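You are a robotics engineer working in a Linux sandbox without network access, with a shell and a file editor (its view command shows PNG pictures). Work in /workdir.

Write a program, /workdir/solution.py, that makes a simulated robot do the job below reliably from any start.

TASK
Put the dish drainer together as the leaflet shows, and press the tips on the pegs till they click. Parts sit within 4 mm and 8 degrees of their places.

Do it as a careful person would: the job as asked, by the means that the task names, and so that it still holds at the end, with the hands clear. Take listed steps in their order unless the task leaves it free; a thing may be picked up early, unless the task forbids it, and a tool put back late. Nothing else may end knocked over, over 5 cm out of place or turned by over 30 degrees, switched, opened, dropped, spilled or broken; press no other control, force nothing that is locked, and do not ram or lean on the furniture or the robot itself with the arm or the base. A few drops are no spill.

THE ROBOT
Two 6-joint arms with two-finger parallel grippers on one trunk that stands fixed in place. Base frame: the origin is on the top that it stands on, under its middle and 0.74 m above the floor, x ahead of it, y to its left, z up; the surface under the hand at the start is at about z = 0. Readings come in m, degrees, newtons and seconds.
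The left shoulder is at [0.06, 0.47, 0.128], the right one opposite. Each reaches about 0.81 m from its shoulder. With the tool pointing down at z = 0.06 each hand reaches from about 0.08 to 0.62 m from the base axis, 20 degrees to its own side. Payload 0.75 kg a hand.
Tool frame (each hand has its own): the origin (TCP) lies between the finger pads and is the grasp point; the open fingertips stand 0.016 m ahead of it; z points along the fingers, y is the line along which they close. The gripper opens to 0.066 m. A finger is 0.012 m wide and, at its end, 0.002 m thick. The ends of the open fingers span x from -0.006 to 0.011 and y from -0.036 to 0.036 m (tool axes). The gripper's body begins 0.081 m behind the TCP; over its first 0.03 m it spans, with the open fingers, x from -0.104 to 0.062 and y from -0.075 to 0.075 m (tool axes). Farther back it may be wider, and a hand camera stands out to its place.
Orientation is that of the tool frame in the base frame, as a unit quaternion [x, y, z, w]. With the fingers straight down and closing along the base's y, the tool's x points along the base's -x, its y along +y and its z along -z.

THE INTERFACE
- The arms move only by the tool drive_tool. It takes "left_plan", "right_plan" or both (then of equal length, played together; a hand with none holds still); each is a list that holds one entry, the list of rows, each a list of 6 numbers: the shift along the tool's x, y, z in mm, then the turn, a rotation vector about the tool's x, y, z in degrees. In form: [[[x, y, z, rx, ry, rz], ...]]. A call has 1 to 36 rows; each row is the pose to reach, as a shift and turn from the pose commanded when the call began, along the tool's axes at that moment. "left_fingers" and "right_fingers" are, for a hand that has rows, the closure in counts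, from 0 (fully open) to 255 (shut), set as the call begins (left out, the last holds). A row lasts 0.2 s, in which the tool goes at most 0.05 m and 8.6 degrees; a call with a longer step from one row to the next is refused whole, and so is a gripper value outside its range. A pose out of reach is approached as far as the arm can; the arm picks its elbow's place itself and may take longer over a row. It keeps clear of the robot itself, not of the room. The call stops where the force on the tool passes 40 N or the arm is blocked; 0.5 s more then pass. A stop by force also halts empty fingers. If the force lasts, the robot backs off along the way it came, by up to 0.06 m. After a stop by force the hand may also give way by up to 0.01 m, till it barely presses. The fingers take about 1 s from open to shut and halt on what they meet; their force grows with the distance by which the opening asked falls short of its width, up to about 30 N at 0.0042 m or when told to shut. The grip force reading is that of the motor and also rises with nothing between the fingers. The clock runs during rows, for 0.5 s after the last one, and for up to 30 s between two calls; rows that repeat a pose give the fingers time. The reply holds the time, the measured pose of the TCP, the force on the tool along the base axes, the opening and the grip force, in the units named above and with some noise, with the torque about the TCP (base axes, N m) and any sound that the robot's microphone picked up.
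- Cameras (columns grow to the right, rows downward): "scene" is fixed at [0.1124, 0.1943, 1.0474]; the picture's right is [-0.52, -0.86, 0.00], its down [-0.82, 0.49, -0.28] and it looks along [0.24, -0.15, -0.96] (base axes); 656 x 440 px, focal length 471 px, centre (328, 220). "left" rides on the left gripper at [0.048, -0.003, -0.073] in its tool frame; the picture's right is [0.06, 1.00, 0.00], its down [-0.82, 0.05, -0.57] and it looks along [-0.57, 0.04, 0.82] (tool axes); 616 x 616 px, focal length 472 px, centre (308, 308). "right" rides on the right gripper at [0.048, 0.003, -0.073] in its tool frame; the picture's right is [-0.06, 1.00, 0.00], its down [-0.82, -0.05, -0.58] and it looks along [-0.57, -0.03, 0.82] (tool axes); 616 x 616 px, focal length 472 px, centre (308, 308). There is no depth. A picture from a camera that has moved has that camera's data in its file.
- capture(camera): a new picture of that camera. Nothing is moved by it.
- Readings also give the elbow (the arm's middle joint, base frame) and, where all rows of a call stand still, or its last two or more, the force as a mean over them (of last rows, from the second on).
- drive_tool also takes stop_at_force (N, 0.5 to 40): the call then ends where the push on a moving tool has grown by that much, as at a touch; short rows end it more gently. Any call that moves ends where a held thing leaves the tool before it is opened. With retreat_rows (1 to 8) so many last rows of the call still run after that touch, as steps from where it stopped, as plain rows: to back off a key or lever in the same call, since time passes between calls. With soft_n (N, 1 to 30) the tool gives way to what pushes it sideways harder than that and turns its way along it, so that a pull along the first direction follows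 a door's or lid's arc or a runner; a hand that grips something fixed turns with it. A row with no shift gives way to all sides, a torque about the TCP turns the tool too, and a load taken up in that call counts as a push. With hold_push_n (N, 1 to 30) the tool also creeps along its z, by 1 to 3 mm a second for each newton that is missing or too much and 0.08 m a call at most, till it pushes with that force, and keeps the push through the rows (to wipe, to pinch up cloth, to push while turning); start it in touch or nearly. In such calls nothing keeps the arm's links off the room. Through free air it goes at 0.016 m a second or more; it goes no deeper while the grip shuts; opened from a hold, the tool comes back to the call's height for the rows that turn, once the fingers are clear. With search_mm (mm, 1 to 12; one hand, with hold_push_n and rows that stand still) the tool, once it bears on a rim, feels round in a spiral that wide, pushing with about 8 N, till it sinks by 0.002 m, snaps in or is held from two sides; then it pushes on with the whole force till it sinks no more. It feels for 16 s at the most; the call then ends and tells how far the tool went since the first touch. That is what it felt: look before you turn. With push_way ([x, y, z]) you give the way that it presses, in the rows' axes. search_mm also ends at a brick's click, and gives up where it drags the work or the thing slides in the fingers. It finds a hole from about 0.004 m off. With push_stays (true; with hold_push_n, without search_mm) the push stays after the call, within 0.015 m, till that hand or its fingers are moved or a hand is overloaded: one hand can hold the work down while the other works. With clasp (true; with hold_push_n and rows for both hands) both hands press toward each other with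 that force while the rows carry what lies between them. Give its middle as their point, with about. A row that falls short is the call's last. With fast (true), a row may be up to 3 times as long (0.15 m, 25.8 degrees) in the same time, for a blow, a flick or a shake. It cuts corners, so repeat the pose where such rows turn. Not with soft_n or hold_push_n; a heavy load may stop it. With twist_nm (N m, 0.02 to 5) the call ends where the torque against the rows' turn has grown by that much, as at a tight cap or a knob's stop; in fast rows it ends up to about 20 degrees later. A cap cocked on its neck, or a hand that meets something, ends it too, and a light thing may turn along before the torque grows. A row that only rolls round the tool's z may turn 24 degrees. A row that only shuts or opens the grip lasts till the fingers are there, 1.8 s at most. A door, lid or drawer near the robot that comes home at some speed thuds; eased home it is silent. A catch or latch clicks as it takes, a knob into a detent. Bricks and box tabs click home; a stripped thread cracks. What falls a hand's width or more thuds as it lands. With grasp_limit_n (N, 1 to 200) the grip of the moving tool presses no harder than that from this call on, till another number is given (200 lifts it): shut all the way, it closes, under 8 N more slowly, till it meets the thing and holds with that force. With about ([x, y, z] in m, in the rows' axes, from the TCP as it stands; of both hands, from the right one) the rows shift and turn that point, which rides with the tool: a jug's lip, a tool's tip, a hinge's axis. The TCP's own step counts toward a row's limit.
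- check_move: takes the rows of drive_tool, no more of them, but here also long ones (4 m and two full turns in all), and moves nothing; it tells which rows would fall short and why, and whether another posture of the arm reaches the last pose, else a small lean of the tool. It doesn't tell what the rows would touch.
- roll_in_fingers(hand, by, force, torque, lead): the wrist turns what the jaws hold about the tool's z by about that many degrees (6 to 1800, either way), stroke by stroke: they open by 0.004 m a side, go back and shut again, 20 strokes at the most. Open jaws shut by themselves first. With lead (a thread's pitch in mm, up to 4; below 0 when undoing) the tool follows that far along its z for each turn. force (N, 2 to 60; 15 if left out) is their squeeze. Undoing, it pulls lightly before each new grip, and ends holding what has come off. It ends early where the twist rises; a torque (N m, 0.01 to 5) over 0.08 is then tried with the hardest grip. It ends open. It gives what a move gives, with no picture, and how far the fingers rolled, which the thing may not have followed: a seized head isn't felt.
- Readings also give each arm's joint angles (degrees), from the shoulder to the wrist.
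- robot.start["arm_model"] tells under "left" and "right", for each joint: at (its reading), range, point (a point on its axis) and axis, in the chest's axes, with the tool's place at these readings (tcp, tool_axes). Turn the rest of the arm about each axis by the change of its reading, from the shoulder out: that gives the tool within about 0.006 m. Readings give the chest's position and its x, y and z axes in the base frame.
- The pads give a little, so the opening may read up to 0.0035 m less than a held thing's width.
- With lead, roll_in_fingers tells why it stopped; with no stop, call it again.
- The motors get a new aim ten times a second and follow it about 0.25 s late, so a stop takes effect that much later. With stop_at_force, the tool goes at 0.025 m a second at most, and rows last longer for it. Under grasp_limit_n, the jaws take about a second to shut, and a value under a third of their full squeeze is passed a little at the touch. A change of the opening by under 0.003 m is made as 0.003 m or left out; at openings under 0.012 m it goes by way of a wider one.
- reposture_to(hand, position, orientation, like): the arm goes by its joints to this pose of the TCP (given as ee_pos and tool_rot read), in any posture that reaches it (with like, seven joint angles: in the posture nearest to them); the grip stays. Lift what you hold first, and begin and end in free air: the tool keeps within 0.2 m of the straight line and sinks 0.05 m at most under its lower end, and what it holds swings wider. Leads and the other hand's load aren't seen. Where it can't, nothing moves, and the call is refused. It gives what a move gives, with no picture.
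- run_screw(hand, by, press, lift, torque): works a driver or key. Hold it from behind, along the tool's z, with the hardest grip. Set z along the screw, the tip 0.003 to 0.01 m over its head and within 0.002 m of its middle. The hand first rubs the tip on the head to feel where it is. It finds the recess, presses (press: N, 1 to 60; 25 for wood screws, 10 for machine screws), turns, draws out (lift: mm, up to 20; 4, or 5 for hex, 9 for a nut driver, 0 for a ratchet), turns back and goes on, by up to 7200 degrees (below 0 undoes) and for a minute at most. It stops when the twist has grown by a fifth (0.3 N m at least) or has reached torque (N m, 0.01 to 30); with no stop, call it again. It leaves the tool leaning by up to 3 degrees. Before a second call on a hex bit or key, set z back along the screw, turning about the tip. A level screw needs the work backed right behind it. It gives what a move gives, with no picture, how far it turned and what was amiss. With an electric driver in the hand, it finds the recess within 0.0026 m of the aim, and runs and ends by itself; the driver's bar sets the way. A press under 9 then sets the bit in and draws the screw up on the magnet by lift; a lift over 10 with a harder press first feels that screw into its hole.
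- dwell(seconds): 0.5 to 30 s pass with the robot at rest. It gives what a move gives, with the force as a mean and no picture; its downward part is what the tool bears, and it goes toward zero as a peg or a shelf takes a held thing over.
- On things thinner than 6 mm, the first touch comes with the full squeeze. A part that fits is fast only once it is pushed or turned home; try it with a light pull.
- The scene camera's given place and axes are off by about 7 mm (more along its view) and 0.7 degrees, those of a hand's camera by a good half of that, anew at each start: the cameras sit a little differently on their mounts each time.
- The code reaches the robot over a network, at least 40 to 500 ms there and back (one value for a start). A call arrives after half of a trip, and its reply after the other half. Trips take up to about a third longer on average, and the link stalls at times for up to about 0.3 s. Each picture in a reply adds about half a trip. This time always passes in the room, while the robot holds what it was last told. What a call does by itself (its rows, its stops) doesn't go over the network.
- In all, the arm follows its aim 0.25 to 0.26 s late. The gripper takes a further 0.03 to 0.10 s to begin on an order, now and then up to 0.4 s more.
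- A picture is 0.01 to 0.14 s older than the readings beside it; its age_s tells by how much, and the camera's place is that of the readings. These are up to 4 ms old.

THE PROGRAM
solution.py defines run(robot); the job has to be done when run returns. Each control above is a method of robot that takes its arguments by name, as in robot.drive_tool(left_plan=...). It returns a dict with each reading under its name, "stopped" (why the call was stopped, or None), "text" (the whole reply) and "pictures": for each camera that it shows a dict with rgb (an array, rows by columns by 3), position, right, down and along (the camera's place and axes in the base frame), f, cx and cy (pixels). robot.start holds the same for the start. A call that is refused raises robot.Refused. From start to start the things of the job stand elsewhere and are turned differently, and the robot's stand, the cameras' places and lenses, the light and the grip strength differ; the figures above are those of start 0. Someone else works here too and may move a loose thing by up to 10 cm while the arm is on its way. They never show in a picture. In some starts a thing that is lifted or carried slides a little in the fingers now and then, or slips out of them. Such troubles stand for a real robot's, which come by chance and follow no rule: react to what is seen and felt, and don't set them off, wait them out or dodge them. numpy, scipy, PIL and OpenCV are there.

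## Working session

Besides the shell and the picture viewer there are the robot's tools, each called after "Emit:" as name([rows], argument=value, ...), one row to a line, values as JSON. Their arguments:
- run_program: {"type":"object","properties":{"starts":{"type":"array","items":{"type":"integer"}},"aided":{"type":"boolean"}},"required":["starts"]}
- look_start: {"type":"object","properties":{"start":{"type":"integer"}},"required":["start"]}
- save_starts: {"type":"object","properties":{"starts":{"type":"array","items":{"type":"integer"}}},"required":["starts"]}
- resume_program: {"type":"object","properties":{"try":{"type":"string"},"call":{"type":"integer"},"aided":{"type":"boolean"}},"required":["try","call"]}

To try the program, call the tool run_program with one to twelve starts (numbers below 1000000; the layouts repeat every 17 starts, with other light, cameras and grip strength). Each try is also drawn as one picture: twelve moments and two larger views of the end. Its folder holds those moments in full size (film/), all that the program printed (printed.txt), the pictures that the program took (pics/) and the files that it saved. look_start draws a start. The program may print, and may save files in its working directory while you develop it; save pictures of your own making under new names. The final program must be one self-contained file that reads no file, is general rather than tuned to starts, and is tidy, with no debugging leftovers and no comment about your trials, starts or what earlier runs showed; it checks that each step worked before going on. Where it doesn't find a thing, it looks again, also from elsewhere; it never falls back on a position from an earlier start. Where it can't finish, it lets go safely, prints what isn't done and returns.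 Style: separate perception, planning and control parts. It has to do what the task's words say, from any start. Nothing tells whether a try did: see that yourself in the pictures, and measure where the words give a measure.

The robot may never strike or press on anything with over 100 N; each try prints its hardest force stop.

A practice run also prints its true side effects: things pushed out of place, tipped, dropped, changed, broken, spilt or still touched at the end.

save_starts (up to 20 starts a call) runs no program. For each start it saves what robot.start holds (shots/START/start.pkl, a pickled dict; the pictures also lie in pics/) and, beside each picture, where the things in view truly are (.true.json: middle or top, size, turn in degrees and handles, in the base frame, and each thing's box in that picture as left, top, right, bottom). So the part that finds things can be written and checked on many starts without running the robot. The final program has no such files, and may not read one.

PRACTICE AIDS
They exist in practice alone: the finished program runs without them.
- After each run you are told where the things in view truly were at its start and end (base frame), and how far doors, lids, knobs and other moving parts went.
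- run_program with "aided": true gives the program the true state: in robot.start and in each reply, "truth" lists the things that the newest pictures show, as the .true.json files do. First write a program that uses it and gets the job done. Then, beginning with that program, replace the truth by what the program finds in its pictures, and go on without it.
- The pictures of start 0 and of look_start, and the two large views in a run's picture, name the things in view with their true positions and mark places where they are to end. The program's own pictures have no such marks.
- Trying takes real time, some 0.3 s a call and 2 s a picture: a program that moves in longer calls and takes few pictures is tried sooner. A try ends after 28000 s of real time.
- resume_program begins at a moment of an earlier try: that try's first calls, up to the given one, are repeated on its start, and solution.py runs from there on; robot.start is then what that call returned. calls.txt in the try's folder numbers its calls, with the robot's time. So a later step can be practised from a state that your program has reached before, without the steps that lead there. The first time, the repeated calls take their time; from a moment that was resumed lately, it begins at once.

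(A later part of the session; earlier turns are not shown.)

```bash
cd /workdir; cat src/j_scout.py; cat src/l_job.py
```

```text
# ======================================================================================
# Control 2: the two arms together, and looking for things with them.
# ======================================================================================

SURE_SCORE = 0.33
CELLS = grid_over(WORK_AREA, 0.03, 0.025)


class Crew:
    """Moves the arms without getting in each other's way, and takes the pictures."""

    def __init__(self, robot, world):
        self.robot, self.world = robot, world
        self.arms = {side: Arm(robot, world, side) for side in SIDES}

    def look(self, camera):
        reply = self.robot.capture(camera=camera)
        self.world.listen(reply)
        return self.world.develop(camera, reply['pictures'][camera])

    def feel(self):
        """Waits for all to come to rest, and notes which parts have left the fingers."""
        world, arm = self.world, self.arms['left']
        arm.call(self.robot.dwell, seconds=1.5)
        for side in SIDES:
            if world.load(side) and world.gaps[side] < EMPTY_GAP:
                world.lose(world.load(side))

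    def may_shift(self, side):
        return not self.world.claims[side]

    def go(self, side, postures):
        """Moves to the first of the postures that has a free way; the other arm makes room if it must and may."""
        arm = self.arms[side]
        for goal in postures[:4]:
            corners = arm.planner.route(goal)
            if corners is None and self.may_shift(other(side)) and arm.planner.route(goal, False) is not None:
                self.park(other(side))
                corners = arm.planner.route(goal)
            if corners is not None:
                arm.travel(corners)
                return True
        return False

    def park(self, side, postures=None):
        arm = self.arms[side]
        for goal in arm.planner.parkings() if postures is None else postures:
            corners = arm.planner.route(goal) if stride(arm.joints, goal) > 0.05 else []
            if corners is not None:
                return arm.travel(corners) if corners else None

    def clear_view(self, worth):
        """Moves the arms out of the scene camera's view of the cells that are worth seeing."""
        for side in filter(self.may_shift, SIDES):
            self.park(side, self.arms[side].planner.parkings_that_show(CELLS, worth))

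    def claim(self, side, tools):
        """Clears the other arm out of these poses of a tool, and keeps it out."""
        arm = self.arms[side]
        q = arm.linkage.solve(np.array(tools))
        if arm.planner.clearance(q, [], robot=arm.planner.other_arm()).min() < arm.planner.clearance(q, []).min():
            self.park(other(side))
        self.world.claims[side] = list(q)

    def drop_claims(self):
        self.world.claims = {side: [] for side in SIDES}

    def free_sides(self, point):
        """The hands that can be sent to look at a point, the nearer first."""
        return sorted(filter(self.may_shift, SIDES), key=lambda side: (
            self.world.load(side) is not None, np.linalg.norm(self.world.linkages[side].shoulder - point)))

    def look_from(self, side, choose):
        """A picture from one of the postures that choose(planner, heed_other) gives, or None."""
        arm = self.arms[side]
        if self.world.load(side) is None and arm.gap < FULL_GAP - 3 * MM:
            arm.set_gap(FULL_GAP)
        return self.look(side) if self.go(side, choose(arm.planner, not self.may_shift(other(side)))) else None

    def view(self, side, name, doubt, **ranges):
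        """A picture of a thing from a new and telling place, or None."""
        return self.look_from(side, lambda planner, heed_other: planner.views_of(name, doubt, heed_other, **ranges))


class Scout:
    """Finds the things, and finds them again when they have been moved."""

    def __init__(self, crew):
        self.crew, self.world = crew, crew.world

    def survey(self):
        world, crew, everywhere = self.world, self.crew, np.ones(len(CELLS))
        crew.clear_view(everywhere)
        self.find(['base'])
        for side in SIDES:
            self.calibrate(side)
        crew.clear_view(everywhere)
        world.see(crew.look('scene'), 'base', SURE_SCORE)
        self.find([name for name in world.kinds if name in world.lost])
        self.sort_hoops()
        return True

    def near_shots(self, name):
        """Pictures of a thing from near by, with each free hand."""
        world = self.world
        near, sides = 0.2 + 0.6 * SHAPES[world.kinds[name]].reach, self.crew.free_sides(world.pose(name)[:3, 3])
        for side, farther, lowest in [(side, *way) for way in ((0.1, 40), (0.25, 20)) for side in sides]:
            shot = self.crew.view(side, name, spread(5, 3), distances=(near, near + farther), elevations=(lowest, 80))
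            if shot is not None:
                yield shot

    def check(self, name):
        """Looks at a thing from near by. True if it is there; None if it can't be got into view."""
        world, scores = self.world, []
        for shot in self.near_shots(name):
            if name in world.hinted and name in world.haunts:
                shot = world.unexplained(shot, name)
            if name in world.hinted and world.may_be_reversed(name):
                world.choose_way_round(shot, name)
            scores.append(world.see_chain(shot, name, SURE_SCORE - 0.06 * len(scores)))
            if scores[-1] or scores.count(0.0) == 2:
                break
        note('  check', name, scores)  # dev
        return any(scores) or (False if 0.0 in scores else None)

    def confirm(self, name):
        """Whether a thing really is where a picture hinted at it: it has to show from several places."""
        world, before, fallen, found = self.world, self.world.belief.state(), name in self.world.haunts, True
        if fallen:
            shot = next(self.near_shots(name), None)
            found = shot and spot(world, shot, name, area_round([world.middle(name)], 0.04))
        for _ in range(2 + fallen):
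            found = found and self.check(name)
        if found and fallen:
            world.ground(name)
        if found:
            world.lost.remove(name)
        else:
            world.belief.restore(before)
        world.hinted.pop(name, None)
        return found

    def calibrate(self, side, views=4):
        """Looks at the base from unlike postures, which shows the joints' offsets and the camera's mount."""
        world, arm, done = self.world, self.crew.arms[side], []
        for _ in range(views):
            q = arm.planner.view_postures(world.pose('base')[:3, 3], (0.25, 0.36), (40, 85))
            q = arm.planner.free_postures(q, 200, heed_other=False)
            novelty = np.min([np.linalg.norm((q - p) * [1, 1, 1, 1, 1, 0.6], axis=1) for p in done]
                             + [np.full(len(q), 1.3)], 0)
            if self.crew.go(side, q[np.argsort(stride(arm.joints, q) - 2 * novelty)]):
                done.append(arm.joints)
                if world.see(self.crew.look(side), 'base', SURE_SCORE) == 0:
                    self.trace('base')

    def sort_hoops(self):
        """Tells the tall hoops from the low ones."""
        world = self.world
        tallness = dict.fromkeys(world.children('hoop holder'), 0.0)
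        for side in self.crew.free_sides(world.pose('hoop holder')[:3, 3])[:1] * 4:
            shot = self.crew.view(side, 'hoop 2', spread(5, 3), distances=(0.26, 0.36), elevations=(30, 60))
            if shot is not None and world.see(shot, 'hoop holder') == 0:
                self.trace('hoop holder')
            elif shot is not None:
                for hoop in tallness:
                    tallness[hoop] += world.tallness(shot, hoop)
                hoops = sorted(tallness, key=tallness.get)
                world.kinds.update(zip(hoops, ['low hoop'] * 2 + ['tall hoop'] * 2))
                note('tallness', tallness)  # dev
                if tallness[hoops[2]] - tallness[hoops[1]] > 0.2:
                    return
        if 'low hoop' not in world.kinds.values():
            raise Failed("the tall hoops couldn't be told from the low ones")

    def find(self, names):
        """Looks for lost things: where a part may have slid back or in, from above, then all over the table."""
        world, ruled_out = self.world, []
        world.hinted.clear()
        places = [world.last_seen[name][:3, 3] for name in names if name in world.last_seen]
        for name in names:
            for parent, local in world.haunts.get(name, ()):
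                places.append((world.pose(parent) @ local)[:3, 3])
                if name in world.lost and parent in world.known():
                    self.try_seat(name, parent, local)
        shots = self.search_shots(places)
        while not world.lost.isdisjoint(names):
            shot, area = next(shots, (None, None))
            if shot is None:
                missing = [name for name in names if name in world.lost]
                world.haunts = {name: [] for name in missing if world.kinds[name] in GRASPS} | world.haunts
                raise Failed(f"the {' and the '.join(missing)} couldn't be found")
            for name in [name for name in names if name in world.lost and spot(world, shot, name, area, ruled_out)]:
                place = world.middle(name)
                if self.confirm(name) is False:
                    ruled_out.append((world.kinds[name], place))
        note('FOUND', [(name, (world.middle(name) * 1000).round(), round(lean_of(world.pose(name)))) for name in names if name in world.last_seen])  # dev

    def try_seat(self, name, parent, local):
        """Looks whether a lost part sits in this seat."""
        world = self.world
        world.set_down(name, parent, local)
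        world.belief.loosen(name, spread((0.5, 0.5, 3), 2 * freedom(world.kinds[name])))
        world.lost.remove(name)
        if not (self.check(name) and self.check(name)):
            world.lose(name)

    def search_shots(self, places):
        """Pictures, each with the area to search in it: more and more of the table, round some places first."""
        crew, world = self.crew, self.world
        worth = sum([1 / (0.15 + np.linalg.norm(CELLS - place, axis=1)) ** 2 for place in places], np.ones(len(CELLS)))
        for count in range(24):
            if count in (0, 1, 8):
                if count:
                    crew.clear_view(worth)
                shot = crew.look('scene')
            else:
                target = CELLS[np.random.default_rng(count).choice(len(CELLS), p=worth ** 2 / (worth @ worth))]
                shot = crew.look_from(crew.free_sides(target)[0],
                                      lambda planner, heed_other: planner.views_over(CELLS, worth, heed_other))
            if shot is not None:
                Q = apply(inverse(world.pose('picture')), CELLS)
                if shot.camera in SIDES:
                    near = np.linalg.norm(Q, axis=1) < SIGHT - 0.07
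                    worth[near & shot.shows(Q)] *= 0.5
                    worth[near & in_plain_view(world, shot, CELLS)] *= 0.3
                else:
                    worth[in_plain_view(world, shot, CELLS)] *= 0.4
                yield shot, area_round(places, 0.12 + 0.025 * count) if places else WORK_AREA

    def trace(self, name):
        """Looks for a thing that wasn't seen where it should be, and first for what it should sit in."""
        world = self.world
        for thing in world.chain(name):
            world.belief.loosen(thing, world.slack(thing))
            if thing in world.lost or self.check(thing):
                continue
            if world.belief.parent[thing] not in SIDES:
                world.lose(thing)
                self.find([thing])

    def inspect(self, name, seat):
        """Whether a part that was let go sits in its seat."""
        world = self.world
        seen = [world.see_chain(self.crew.look(side), name) or 0 for side in SIDES]
        note('final', name, seen, '%.1f mm %.1f deg' % tuple(np.array(world.misfit(name, seat.pose(world))) * [1000, 1]))  # dev
        if max(seen) > SURE_SCORE and seat.holds(world, name):
            return True
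        world.belief.loosen(name, spread(3, 6 * freedom(world.kinds[name])))
        if not sum(bool(self.check(name)) for _ in range(2)):
            raise Missing(name)
        note('final', name, '%.1f mm %.1f deg' % tuple(np.array(world.misfit(name, seat.pose(world))) * [1000, 1]))  # dev
        return seat.holds(world, name)

    def absent(self, parts):
        """Those of the fitted parts that can't be seen in their seats."""
        for side in SIDES:
            shot = self.crew.view(side, 'base', spread(5, 3), distances=(0.28, 0.38), elevations=(35, 60))
            if shot is not None and self.world.see(shot, 'base'):
                parts = [name for name in parts if (self.world.see(shot, name) or 0) < SURE_SCORE]
        note('audit: unsure', parts)  # dev
        return [name for name in parts if self.check(name) is False and self.check(name) is False]

    def review(self):
        """Checks from above that all stands where it did, and finds what doesn't."""
        world, shot = self.world, self.crew.look('scene')
        loose = [name for name in world.known() if world.belief.parent[name] is None]
        matches = {name: world.match(shot, name, flat_spread(2, 1)) for name in loose}
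        if world.lost:
            self.find([name for name in world.kinds if name in world.lost])
        for name, match in matches.items():
            if match.share > 0.6 and match.score < 0.25:
                self.trace(name)


# ======================================================================================
# The job: the leaflet's steps in their order, each checked before the next.
# ======================================================================================

def on_base(x, y, rim):
    return Seat('base', pose(np.array([x, y, FLOOR_Z]) * MM), (rim - FLOOR_Z) * MM)


def leaflet_steps(world):
    """(kind, seat) for each part. Of the pegs' seats, those far from their holder come first."""
    pegs = sorted((on_base(x, y, SOCKET_Z) for x, y in PEG_SOCKETS),
                  key=lambda seat: -np.linalg.norm((seat.pose(world) - world.pose('peg holder'))[:3, 3]))
    return [*zip(['tall hoop'] * 2 + ['low hoop'] * 2, [on_base(x, 0, SOCKET_Z) for x in HOOP_SOCKETS]),
            ('cup', on_base(*CUP_FRAME, FRAME_Z)),
            ('divider', Seat('cup', pose((0, 0, 3 * MM)), DEPTHS['cup'] * MM)),
            *[('peg', seat) for seat in pegs],
            *[('tip', Seat(peg, pose((0, 0, 108 * MM)), DEPTHS['peg'] * MM)) for peg in world.of_kind('peg')]]


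class Job:
    """fitted: for each part that is in, the number of its step. errand: the latest transfer of the part under way."""

    def __init__(self, robot):
        self.world = World(robot)
        self.crew = Crew(robot, self.world)
        self.scout = Scout(self.crew)
        self.planners = [arm.planner for arm in self.crew.arms.values()]
        self.fitted, self.errand = {}, None

    def do(self):
        if 'low hoop' not in self.world.kinds.values():  # dev
            self.insist(3, self.scout.survey)
        steps = leaflet_steps(self.world)
        for _ in range(3):
            for number, (kind, seat) in enumerate(steps):
                if number not in self.fitted.values():
                    checkpoint(self)  # dev
                    self.insist(10, self.advance, kind, seat)
                    self.fitted[self.errand.name], self.errand = number, None
                    for planner in self.planners:
                        planner.mishaps.clear()
            self.insist(3, self.audit)
            if len(self.fitted) == len(steps):
                return
        raise Failed("some parts don't stay in their seats")

    def insist(self, tries, work, *arguments):
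        """Repeats a piece of work until it says that it is done, recovering from each setback."""
        trouble = None
        for _ in range(tries):
            try:
                if trouble:
                    self.recover(trouble)
                trouble = None
                if work(*arguments):
                    return
            except Failed as failure:
                trouble = failure
                print(f'Setback: {trouble}.')
                note('SETBACK', ROB[0].n, trouble)  # dev
            finally:
                self.crew.drop_claims()
        raise trouble or Failed("a part doesn't come to sit in its seat")

    def recover(self, trouble):
        """Gets the hand clear, and what is known up to date."""
        self.crew.feel()
        if self.errand:
            self.errand.withdraw()
        if trouble.suspect:
            self.scout.trace(trouble.suspect)

    def advance(self, kind, seat):
        """One transfer toward filling a seat. True if a part then sits in it."""
        self.scout.review()
        if not (self.errand and self.errand.has_arrived):
            names = [self.errand.name] if self.errand else [name for name in self.world.of_kind(kind)
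                                                            if name not in self.fitted]
            plan = plan_transfer(self.planners, names, seat)
            if plan is None:
                raise Failed(f'no hand can bring the {kind} to its place', names[0])
            note('=====', plan.name, plan.side, 'to', plan.seat.parent or ('aloft' if plan.seat.aloft else 'table'), 'pitch %.0f cost %.1f' % (180 - lean_of(plan.grasp.tool), plan.cost))  # dev
            self.errand = Errand(self.crew, plan)
        self.errand.run()
        return self.errand.seat is seat and (self.errand.has_clicked or self.scout.inspect(self.errand.name, seat))

    def audit(self):
        """Looks over the whole drainer once more. A tip that has clicked stays on its peg."""
        for name in self.scout.absent([name for name in self.fitted if self.world.kinds[name] != 'tip']):
            del self.fitted[name]
            self.world.lose(name)
        return True

    def put_away(self):
        """Sets down what a hand still holds, and parks the arms."""
        for side, arm in self.crew.arms.items():
            if self.world.load(side):
                self.errand = Errand(self.crew, plan_setting_down(arm.planner))
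                self.errand.run()
                self.crew.drop_claims()
        for side in SIDES:
            self.crew.park(side)
        return True

    def undone(self):
        return [name for name, kind in self.world.kinds.items() if kind in GRASPS and name not in self.fitted]


def run(robot):
    job = Job(robot)
    for work in (job.do, lambda: job.insist(3, job.put_away)):
        try:
            work()
        except Failed as trouble:
            print(f'Given up: {trouble}.')
    print(f"Not fitted: {', '.join(job.undone())}." if job.undone() else 'The drainer is put together.')
```

```bash
cd /workdir; cat src/c_vision.py src/d_belief.py; cat src/i_arm.py
```

```text
# ======================================================================================
# Perception 1: matching a shape's edges to one picture.
# ======================================================================================

def sample(image, uv):
    uv = np.asarray(uv, np.float32)
    flat = uv.reshape(-1, 2)
    padded = np.zeros((-(-len(flat) // 1024) * 1024, 2), np.float32)
    padded[:len(flat)] = flat
    values = cv2.remap(image, padded.reshape(-1, 1024, 2), None, cv2.INTER_LINEAR)
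    return values.reshape((-1,) + image.shape[2:])[:len(flat)].reshape(uv.shape[:-1] + image.shape[2:])


class Lens:
    """A pinhole camera. up: the room's upward way in its frame; blocked: pixels that the robot fills."""

    def __init__(self, f, centre, blocked, up):
        self.f, self.centre, self.blocked, self.up = f, centre, blocked, up
        self.size = np.array(blocked.shape[::-1])

    def project(self, Q):
        return self.centre + self.f * Q[..., :2] / np.maximum(Q[..., 2:], 1e-3)

    def ray(self, uv):
        uv = np.asarray(uv, float)
        return np.concatenate([(uv - self.centre) / self.f, np.ones(uv.shape[:-1] + (1,))], -1)

    def frames(self, Q, border=3):
        uv = self.project(Q)
        return (Q[..., 2] > 0.02) & (uv > border).all(-1) & (uv < self.size - 1 - border).all(-1)

    def shows(self, Q):
        inside = self.frames(Q)
        at = np.where(inside[..., None], self.project(Q), 0).astype(int)
        return inside & (self.blocked[at[..., 1], at[..., 0]] == 0)

    def block(self, Q, margin):
        """Marks the pixels of the convex body with the corners Q."""
        if Q[:, 2].min() > 0.004:
            hull = cv2.convexHull(self.project(Q).round().astype(np.int32))
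            cv2.fillConvexPoly(self.blocked, hull, 1)
            cv2.polylines(self.blocked, [hull], True, 1, int(2 * margin) + 1)


class Shot(Lens):
    """A picture with its camera, and its colour gradients relative to the local brightness."""

    def __init__(self, picture):
        self.rgb = np.asarray(picture['rgb'])[..., :3]
        self.given = pose(picture['position'], from_axes([picture[key] for key in ('right', 'down', 'along')]))
        super().__init__(picture['f'], np.array([picture['cx'], picture['cy']]) - 0.5,
                         np.zeros(self.rgb.shape[:2], np.uint8), self.given[2, :3])
        self.smooth = cv2.GaussianBlur(self.rgb.astype(np.float32), (0, 0), 0.8)
        self.gx = cv2.Sobel(self.smooth, cv2.CV_32F, 1, 0) / 8
        self.gy = cv2.Sobel(self.smooth, cv2.CV_32F, 0, 1) / 8
        self.level = cv2.GaussianBlur(self.smooth.mean(2), (0, 0), 1.5) + 25
        slope = np.hypot(self.gx.mean(2), self.gy.mean(2)) / self.level
        self.noise = max(0.004, 1.6 * float(np.median(slope)))
        self.fields = {}

    def firmness(self, slope):
        """How surely a gradient of this size is an edge, from 0 to 1."""
        x = np.maximum(slope - self.noise, 0) / 0.014
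        return x / (1 + x)

    def field(self, blur, tint):
        """Blurred edge directions: as doubled angles, so that clutter cancels, and as steps in one colour."""
        key = (round(2 * np.log2(blur)), *tint)
        if key not in self.fields:
            xx, yy, xy = ((a * b).mean(2) for a, b in ((self.gx, self.gx), (self.gy, self.gy), (self.gx, self.gy)))
            gain = self.firmness(np.sqrt(xx + yy) / self.level) / (xx + yy + 1e-9)
            step = np.dstack([self.gx @ tint, self.gy @ tint])
            size = np.linalg.norm(step, axis=2, keepdims=True) + 1e-9
            field = np.dstack([gain * (xx - yy), gain * 2 * xy, step / size * self.firmness(size / self.level[..., None])])
            field = (field * (self.blocked == 0)[..., None]).astype(np.float32)
            field = (cv2.GaussianBlur(field, (0, 0), blur) - cv2.blur(field, (int(3 * blur) * 2 + 1,) * 2)) * max(1.6, blur)
            self.fields[key] = field / np.maximum(np.linalg.norm(field, axis=2, keepdims=True) / 1.3, 1)
        return self.fields[key]


SWELL, SWELL_PIXELS = 0.15 * MM, 0.25  # how much thicker or thinner than its shape a thing may look


class Edges:
    """The edge samples of a shape that a picture shows. covers: (shape, pose) of what may hide them."""

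    def __init__(self, shot, shape, M, covers=(), most=900, whole=False):
        i, hue, unsigned, outward = shape.edges(M, shot.up)
        Q = apply(M, shape.points[i])
        along = shape.tangents[i] @ M[:3, :3].T * shape.span[i, None]
        length = np.linalg.norm(shot.project(Q + along / 2) - shot.project(Q - along / 2), axis=1)
        keep = np.flatnonzero((Q[:, 2] > 0.02) if whole else shot.shows(Q))
        self.share = len(keep) / max(len(Q), 1)
        spacing = max(2.5, np.minimum(length[keep], 8).sum() / most)
        marks = np.floor(np.cumsum(np.minimum(length[keep], spacing)) / spacing)
        keep = keep[np.diff(marks, prepend=0) > 0]
        keep = keep[~shape.hides(M, Q[keep])]
        self.share /= max(len(keep), 1)
        for cover, place in covers:
            keep = keep[~cover.hides(place, Q[keep])]
        self.share *= len(keep)
        self.shot, self.M, self.tint = shot, M, shape.tint
        self.points, self.tangents = shape.points[i[keep]], shape.tangents[i[keep]]
        self.hue, self.unsigned = hue[keep].astype(np.float32), unsigned[keep].astype(np.float32)
        self.length = np.clip(length[keep], spacing, max(spacing, 8))
        self.swell = outward[keep] * np.hypot(SWELL_PIXELS, SWELL * shot.f / Q[keep, 2])

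    def __len__(self):
        return len(self.points)

    def linear(self, M):
        """Pixels, unit normals, and the pixels' travel along these for a small motion of the shape."""
        R, Q = M[:3, :3], apply(M, self.points)
        uv = self.shot.project(Q)
        t = unit(self.shot.project(Q + self.tangents @ R.T * 1e-4) - uv)
        n = np.c_[-t[:, 1], t[:, 0]]
        depth = np.maximum(Q[:, 2:], 1e-3)
        push = np.c_[n, -(n * Q[:, :2] / depth).sum(1)] * self.shot.f / depth @ R
        return uv, n, np.c_[push, np.cross(self.points, push)]

    def candidates(self, uv, n, reach):
        """Offsets along the normals of the steps that the picture has there, and their firmness."""
        shot, s = self.shot, np.arange(-reach - 1, reach + 2)
        t = np.c_[n[:, 1], -n[:, 0]]
        line = uv[:, None] + s[:, None] * n[:, None]
        strip = line + np.array([-1.3, 0, 1.3])[:, None, None, None] * t[:, None]
        gx, gy = sample(shot.gx, strip).mean(0), sample(shot.gy, strip).mean(0)
        across = gx * n[:, None, :1] + gy * n[:, None, 1:]
        aslant = np.abs((gx * t[:, None, :1] + gy * t[:, None, 1:]).mean(2))
        step = (np.maximum((across * self.hue[:, None]).sum(2), 0) + self.unsigned[:, None] * np.abs(across.mean(2)))
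        a, b, c = step[:, :-2], step[:, 1:-1], step[:, 2:]
        slope = (b - 0.7 * aslant[:, 1:-1]) / np.maximum(sample(shot.level, line[:, 1:-1]), 25)
        firm = shot.firmness(slope) * ((b >= a) & (b > c)) * (sample(shot.blocked, line[:, 1:-1]) == 0)
        offset = s[1:-1] + np.clip(0.5 * (a - c) / np.minimum(a - 2 * b + c, -1e-6), -0.5, 0.5)
        best = np.argsort(-firm, 1)[:, :max(2, int(reach * 0.7))]
        return np.take_along_axis(offset, best, 1), np.take_along_axis(firm, best, 1)

    def scan(self, poses, blur):
        """The mean edge evidence at each of many poses near the one that these edges were taken at."""
        _, n, _ = self.linear(self.M)
        sign = np.clip(self.hue @ self.tint / max(self.tint @ self.tint, 1e-9), -1, 1)[:, None]
        facing = np.c_[np.c_[n[:, 0] ** 2 - n[:, 1] ** 2, 2 * n[:, 0] * n[:, 1]] * (1 - 0.7 * np.abs(sign)), sign * n]
        facing = (facing * (self.length / self.length.sum())[:, None]).astype(np.float32)
        lens = np.array([[self.shot.f, 0, self.shot.centre[0]], [0, self.shot.f, self.shot.centre[1]], [0, 0, 1]])
        rows = (lens @ poses[:, :3]).astype(np.float32).transpose(1, 0, 2)
        points, merits = np.c_[self.points, np.ones(len(self))].astype(np.float32).T, []
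        for k in range(0, len(poses), 10000):
            u, v, depth = rows[:, k:k + 10000] @ points
            values = cv2.remap(self.shot.field(blur, self.tint), u / depth, v / depth, cv2.INTER_LINEAR)
            merits.append(values.reshape(len(values), -1) @ facing.ravel())
        return np.concatenate(merits)


class Match:
    """A fitted pose M. information and pull: what the picture alone says about a small motion from it.

    score: how much of the edges in view was found; seen: their length in pixels; share: how much of
    the shape is in view; strain: the squared distance from the expected pose in standard deviations."""

    def __init__(self, M, information=np.zeros((6, 6)), pull=np.zeros(6), score=0.0, seen=0.0, share=0.0, strain=0.0):
        self.M, self.information, self.pull = M, information, pull
        self.score, self.seen, self.share, self.strain = score, seen, share, strain

    @property
    def evidence(self):
        """The pixels of edge that were found beyond what clutter gives by chance."""
        return self.seen * (self.score - 0.25)


EDGE_RUN = 30.0  # pixels of edge that count as one independent measurement


def refine(shot, shape, start, expected, covariance, covers=(), widths=(4.0, 2.5, 1.5, 0.9, 0.6)):
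    """Fits a pose near start, held toward the expected one; matches are soft and narrow step by step."""
    M, stiffness, edges, step = start, np.eye(7), None, np.zeros(7)
    stiffness[:6, :6] = np.linalg.inv(covariance)
    for k, width in enumerate(widths):
        if k in (0, len(widths) - 2):
            edges = Edges(shot, shape, M, covers, 400 if k < len(widths) - 2 else 900)
        if len(edges) < 8:
            return Match(start)
        uv, n, J = edges.linear(M)
        offsets, firm = edges.candidates(uv, n, int(3 * width + 1.5))
        J, away = np.c_[J, edges.swell], np.r_[step_of(inverse(expected) @ M), 0]
        step[:6] = 0
        for _ in range(8):
            share = firm ** 2 * np.exp(-0.5 * ((offsets - (J @ step)[:, None]) / width) ** 2)
            total = share.sum(1)
            target = (share * offsets).sum(1) / (total + 1e-12)
            weight = total / (total + 0.12) * edges.length / EDGE_RUN / (0.35 + 0.25 * width) ** 2
            information = J.T @ (J * weight[:, None])
            step = np.linalg.solve(information + stiffness, J.T @ (weight * target) - stiffness @ away)
        M = M @ motion(step[:6])
    found = (firm * np.exp(-0.5 * ((offsets - (J @ step)[:, None]) / 0.8) ** 2)).max(1)
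    away = away + step
    shape_only = information[:6, :6] - np.outer(information[:6, 6], information[6, :6]) / (information[6, 6] + 1)
    return Match(M, shape_only, (J.T @ (weight * (target - J @ step)))[:6],
                 float(found @ edges.length / edges.length.sum()), float(edges.length.sum()), edges.share,
                 float(away @ stiffness @ away))


def locate(shot, shape, expected, covariance, covers=(), tries=3):
    """Finds a shape anywhere that the covariance of its expected pose allows."""
    edges = Edges(shot, shape, expected, covers, 160)
    if len(edges) < 8:
        return Match(expected)
    uv, _, J = edges.linear(expected)
    _, _, J_along = Edges.linear(turned_edges(edges, expected), expected)
    root = np.linalg.cholesky(covariance)
    travel = root.T @ (J.T @ J + J_along.T @ J_along) @ root / len(edges)
    sizes, modes = np.linalg.eigh(travel)
    sizes = np.sqrt(np.maximum(sizes, 0))
    starts = [expected]
    if sizes[-1] > 1.5:
        spacing = 2.5
        while np.prod(2 * np.floor(3 * sizes / spacing) + 1) > 9000:
            spacing *= 1.15
        ticks = [np.arange(-(3 * s // spacing), 3 * s // spacing + 1) * spacing / max(s, 1e-9) for s in sizes]
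        grid = np.stack(np.meshgrid(*ticks), -1).reshape(-1, 6)
        grid = grid[(grid ** 2).sum(1) < 14]
        steps = grid @ (root @ modes).T
        moves = np.tile(np.eye(4), (len(steps), 1, 1))
        moves[:, :3, :3], moves[:, :3, 3] = Rotation.from_rotvec(steps[:, 3:]).as_matrix(), steps[:, :3]
        merit = edges.scan(expected @ moves, 1.5 if spacing < 3.5 else 2.5 if spacing < 6 else 4.0)
        merit -= 0.002 * (grid ** 2).sum(1)
        starts = [expected] * (tries > 1)
        for _ in range(tries):
            best = merit.argmax()
            if np.isfinite(merit[best]) and (tries == 1 or grid[best].any()):
                starts.append(expected @ moves[best])
            merit[np.linalg.norm((grid - grid[best]) * sizes, axis=1) < 2.2 * spacing] = -np.inf
    matches = [refine(shot, shape, start, expected, covariance, covers) for start in starts]
    return max(matches, key=lambda m: m.score * min(1.0, m.seen / edges.length.sum()) ** 0.5 - 0.002 * m.strain)


def turned_edges(edges, M):
    """The same samples with tangents at right angles in the picture, to measure travel along the edges."""
    other = copy.copy(edges)
    other.tangents = unit(np.cross(edges.tangents, edges.points - inverse(M)[:3, 3]))
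    return other


# ======================================================================================
# Perception 2: one Kalman filter over the arms' errors, the cameras and all things.
# ======================================================================================

JOINT_DOUBT = np.radians([1.0, 0.6, 1.5, 2.0, 2.0, 2.5])
JOINT_DRIFT = np.radians([0.02, 0.02, 0.02, 0.03, 0.03, 0.03])


class Belief:
    """A tree of uncertain poses. Its roots are the table (None) and the two tools.

    A tool lies where its arm's readings put it once each joint's unknown offset is added."""

    def __init__(self, linkages):
        self.linkages = linkages
        self.P = np.zeros((0, 0))
        self.slot, self.parent, self.local, self.offsets, self.angles = {}, {}, {}, {}, {}
        for side, linkage in linkages.items():
            self.offsets[side], self.angles[side] = np.zeros(6), linkage.solve(linkage.first_tool)
            self.renew(side, np.diag(JOINT_DOUBT ** 2))

    def renew(self, name, covariance):
        if name not in self.slot:
            self.slot[name] = slice(len(self.P), len(self.P) + 6)
            self.P = np.pad(self.P, (0, 6))
        own = self.slot[name]
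        self.P[own] = self.P[:, own] = 0
        self.P[own, own] = covariance

    def put(self, name, parent, local, covariance):
        self.parent[name], self.local[name] = parent, local
        self.renew(name, covariance)

    def loosen(self, name, covariance):
        self.P[self.slot[name], self.slot[name]] += covariance

    def state(self):
        return self.P.copy(), dict(self.parent), dict(self.local), dict(self.offsets)

    def restore(self, state):
        self.P, self.parent, self.local, self.offsets = state

    def joints(self, side):
        return self.angles[side] + self.offsets[side]

    def pose(self, name):
        if name is None:
            return np.eye(4)
        if name in self.linkages:
            return self.linkages[name].tool(self.joints(name))
        return self.pose(self.parent[name]) @ self.local[name]

    def sensitivity(self, name):
        """How a pose moves, in its own frame, with each of the filter's unknowns."""
        J = np.zeros((6, len(self.P)))
        if name in self.linkages:
            back = adjoint(pose(rotation=self.pose(name)[:3, :3].T))
            J[:, self.slot[name]] = back @ self.linkages[name].jacobian(self.joints(name))
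        elif name is not None:
            J = adjoint(inverse(self.local[name])) @ self.sensitivity(self.parent[name])
            J[:, self.slot[name]] += np.eye(6)
        return J

    def between(self, frame, name):
        M = inverse(self.pose(frame)) @ self.pose(name)
        return M, self.sensitivity(name) - adjoint(inverse(M)) @ self.sensitivity(frame)

    def expect(self, frame, name):
        """The pose of a thing in the frame of another, with its covariance."""
        M, J = self.between(frame, name)
        return M, J @ self.P @ J.T + spread(0.02, 0.005)

    def attach(self, name, parent, turned=np.eye(4)):
        """From now on the thing moves with this parent."""
        M, J = self.between(parent, name)
        change = np.eye(len(self.P))
        change[self.slot[name]] = adjoint(inverse(turned)) @ J
        self.P = change @ self.P @ change.T
        self.parent[name], self.local[name] = parent, M @ turned

    def learn(self, frame, name, match):
        """Takes in a measured pose of a thing in a frame, by an iterated update."""
        total = np.zeros(len(self.P))
        for _ in range(3):
            M, J = self.between(frame, name)
            gain = self.P @ J.T @ np.linalg.inv(np.eye(6) + match.information @ J @ self.P @ J.T)
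            wanted = gain @ (match.information @ (step_of(inverse(M) @ match.M) + J @ total) + match.pull)
            self.shift(wanted - total)
            total = wanted
        self.P = self.P - gain @ match.information @ J @ self.P
        self.P = (self.P + self.P.T) / 2

    def shift(self, steps):
        for name, own in self.slot.items():
            if name in self.linkages:
                self.offsets[name] = self.offsets[name] + steps[own]
            else:
                self.local[name] = self.local[name] @ motion(steps[own])


# ======================================================================================
# Control 1: one arm. Postures are true joint angles; offsets, sag and friction are made up for here.
# ======================================================================================

FRICTION = np.radians([0.27, 0.21, 0.46, 0.1, 0.09, 0.29])  # how far each joint trails its aim
LOAD_FRICTION = np.array([0, 0.39, 0, 0, 0, 0])  # and how much farther, as a share of its sag
STIFFNESS = np.array([80.0, 265.0, 270.0, 35.0, 70.0, 15.0])  # N m for each radian
# How far each joint sags under the upper arm, the forearm and the hand when these stand out level.
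SAG = np.radians([[0, 0, 0], [0.92, 0.69, 0.2], [0, 0.55, 0], [0, 0, 0.55], [0, 0, 0.41], [0, 0, 0]])
EMPTY_GAP = 1.2 * MM


class Arm:
    """aim: the commanded joint angles. bias: how far they lie from the readings, beyond sag and friction."""

    def __init__(self, robot, world, side):
        self.robot, self.world, self.side = robot, world, side
        self.linkage, self.planner = world.linkages[side], Planner(world, side)
        self.reply, self.bias = robot.start, np.zeros(6)
        self.lose_aim()

    @property
    def joints(self):
        return self.world.belief.joints(self.side)

    @property
    def tool(self):
        return self.world.pose(self.side)

    @property
    def gap(self):
        return self.world.gaps[self.side]

    @property
    def force(self):
        return np.linalg.norm(self.reply[f'{self.side}_force'])

    def lose_aim(self):
        self.aim, self.aim_is_sure = self.world.belief.angles[self.side].copy(), False

    def call(self, control, **arguments):
        try:
            self.reply = control(**arguments)
        except self.robot.Refused as refusal:
            raise Failed(f'the {self.side} arm refused a move: {refusal}') from None
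        self.world.read(self.reply)
        if self.reply['stopped'] or 'out of reach' in self.reply['text']:
            self.lose_aim()
            raise Failed(f'the {self.side} arm stopped: {self.reply["stopped"] or "out of reach"}')

    def restate_aim(self):
        """Rows count from the commanded pose, which no reading gives; this sets it outright."""
        T = self.linkage.tool(self.aim)
        self.call(self.robot.reposture_to, hand=self.side, position=T[:3, 3].tolist(),
                  orientation=Rotation.from_matrix(T[:3, :3]).as_quat().tolist(),
                  like=list(self.reply[f'{self.side}_joint angles']))
        self.aim_is_sure = True

    def send(self, aims, **options):
        """Takes the command through these joint angles, with rows in between where a step is too long."""
        fine = [self.aim]
        for aim in aims:
            step = step_of(inverse(self.linkage.tool(fine[-1])) @ self.linkage.tool(aim))
            count = int(max(np.linalg.norm(step[:3]) / 0.042, np.linalg.norm(step[3:]) / np.radians(7.2))) + 1
            fine.extend(np.linspace(fine[-1], aim, count + 1)[1:])
        for k in range(1, len(fine), 20):
            back = inverse(self.linkage.tool(self.aim))
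            steps = np.array([step_of(back @ T) for T in self.linkage.tool(np.array(fine[k:k + 20]))])
            rows = np.c_[steps[:, :3] / MM, np.degrees(steps[:, 3:])].round(3).tolist()
            self.aim = fine[k:k + 20][-1]
            self.call(self.robot.drive_tool, **{f'{self.side}_plan': [rows]}, **options)

    def sag(self, q):
        frames = self.linkage.frames(q)
        levers = np.cross(UP, [frames[k][:3, 0] for k in (1, 2, 5)])
        return (SAG * (levers @ self.linkage.jacobian(q)[3:]).T).sum(1)

    def friction(self, q):
        return FRICTION + LOAD_FRICTION * np.abs(self.sag(q))

    def aim_for(self, q):
        return q - self.world.belief.offsets[self.side] - self.sag(q) + self.bias

    def follow(self, path, touching=False):
        """Goes through postures, one for each row. In free air, it learns from where it ends."""
        start, way, aims = self.joints, np.zeros(6), []
        for last, q in zip([start, *path], path):
            way = np.clip(way + (q - last) / np.radians(0.04), -1, 1)
            aims.append(self.aim_for(q) + self.friction(q) * way)
        self.send(aims + aims[-1:])
        MOVES.append((self.side, touching, len(path), start, np.array(path[-1]), self.joints, way, aims[-1] - self.friction(path[-1]) * way - path[-1] + self.world.belief.offsets[self.side], self.world.load(self.side)))  # dev
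        if not touching:
            self.bias += (0.25 if self.aim_is_sure else 0.7) * (np.abs(way) == 1) * (path[-1] - self.joints)

    def leg(self, a, b, pace):
        """Rows from one posture to another by the joints, easing in and out."""
        T = self.linkage.tool(np.linspace(a, b, 21))
        length = np.linalg.norm(np.diff(T[:, :3, 3], axis=0), axis=1).max() * 20
        angle = np.linalg.norm(turn_vector(T[1:, :3, :3] @ T[:-1, :3, :3].transpose(0, 2, 1)), axis=1).max() * 20
        cruise = max(length / 0.036, angle / np.radians(6.6), 1e-6) / pace
        count = int(np.ceil(cruise)) + (2 if cruise > 2 else 0)
        speed = np.minimum(1, np.minimum(np.arange(count) + 1, count - np.arange(count)) / 2)
        return list(a + (b - a) * (np.cumsum(speed) / speed.sum())[:, None])

    def travel(self, corners):
        corners, pace = [self.joints, *corners], 0.8 if self.world.load(self.side) else 1.0
        self.follow([q for a, b in zip(corners, corners[1:]) for q in self.leg(a, b, pace)])
        if not self.aim_is_sure:
            self.aim, self.bias = self.aim_for(corners[-1]) - self.bias, np.zeros(6)
            self.restate_aim()

    def line(self, start, goal, step):
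        """Postures along the straight line between two poses of the tool."""
        change = step_of(inverse(start) @ goal)
        count = int(np.ceil(max(np.linalg.norm(change[:3]) / step, np.linalg.norm(change[3:]) / np.radians(3), 1e-6)))
        return list(self.linkage.solve(np.array([start @ motion(change * (k + 1) / count) for k in range(count)])))

    def slide(self, goal, step=0.01, touching=False):
        self.follow(self.line(self.tool, goal, step), touching)

    def retreat(self, pose_at):
        """Goes along a straight way, given by its poses from 0 to 1, as far as the nearest free air."""
        q = self.linkage.solve(np.array([pose_at(share) for share in np.linspace(0, 1.5, 10)]))
        q = q[:max(1, np.argmin(np.r_[self.planner.room(q) > 0, False]))]
        gaps = self.planner.clearance(q, self.planner.obstacles(), None, self.planner.load_balls())
        best = np.argmax(np.minimum(gaps, 0.014))
        if best:
            self.slide(self.linkage.tool(q[best]), 0.008, touching=True)

    def miss(self, goal, point=(0, 0, 0)):
        return apply(self.tool, point) - apply(goal, point)

    def settle(self, goal, tolerance, point=(0, 0, 0), tries=5, touching=False):
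        """Corrects until a point that rides with the tool is where the goal pose has it."""
        for _ in range(tries):
            twist = turn_vector(goal[:3, :3] @ self.tool[:3, :3].T)
            if np.linalg.norm(self.miss(goal, point) * [1, 1, 0.6]) < tolerance and np.linalg.norm(twist) < 0.015:
                return
            change = self.linkage.solve(goal) - self.joints
            change[np.abs(change) * JOINT_REACH < 0.35 * tolerance] = 0
            self.follow([self.joints + change], touching)

    def push(self, goal, force):
        """Holds the tool at a pose with this force (base axes) on what it touches."""
        q = self.linkage.solve(goal)
        wind, friction = self.linkage.jacobian(q)[:3].T @ force / STIFFNESS, self.friction(q)
        self.send([self.aim_for(q) + wind + friction * np.tanh(wind / friction)] * 2)

    def set_gap(self, gap):
        counts = int(np.clip(round(255 * (1 - gap / FULL_GAP)), 0, 255))
        self.send([self.aim] * 2, **{f'{self.side}_fingers': counts})

    def unclasp(self):
        self.set_gap(self.gap + 10 * MM)

    def back_off(self):
        self.slide(self.tool @ pose((0, 0, -BACK_OFF)))
```

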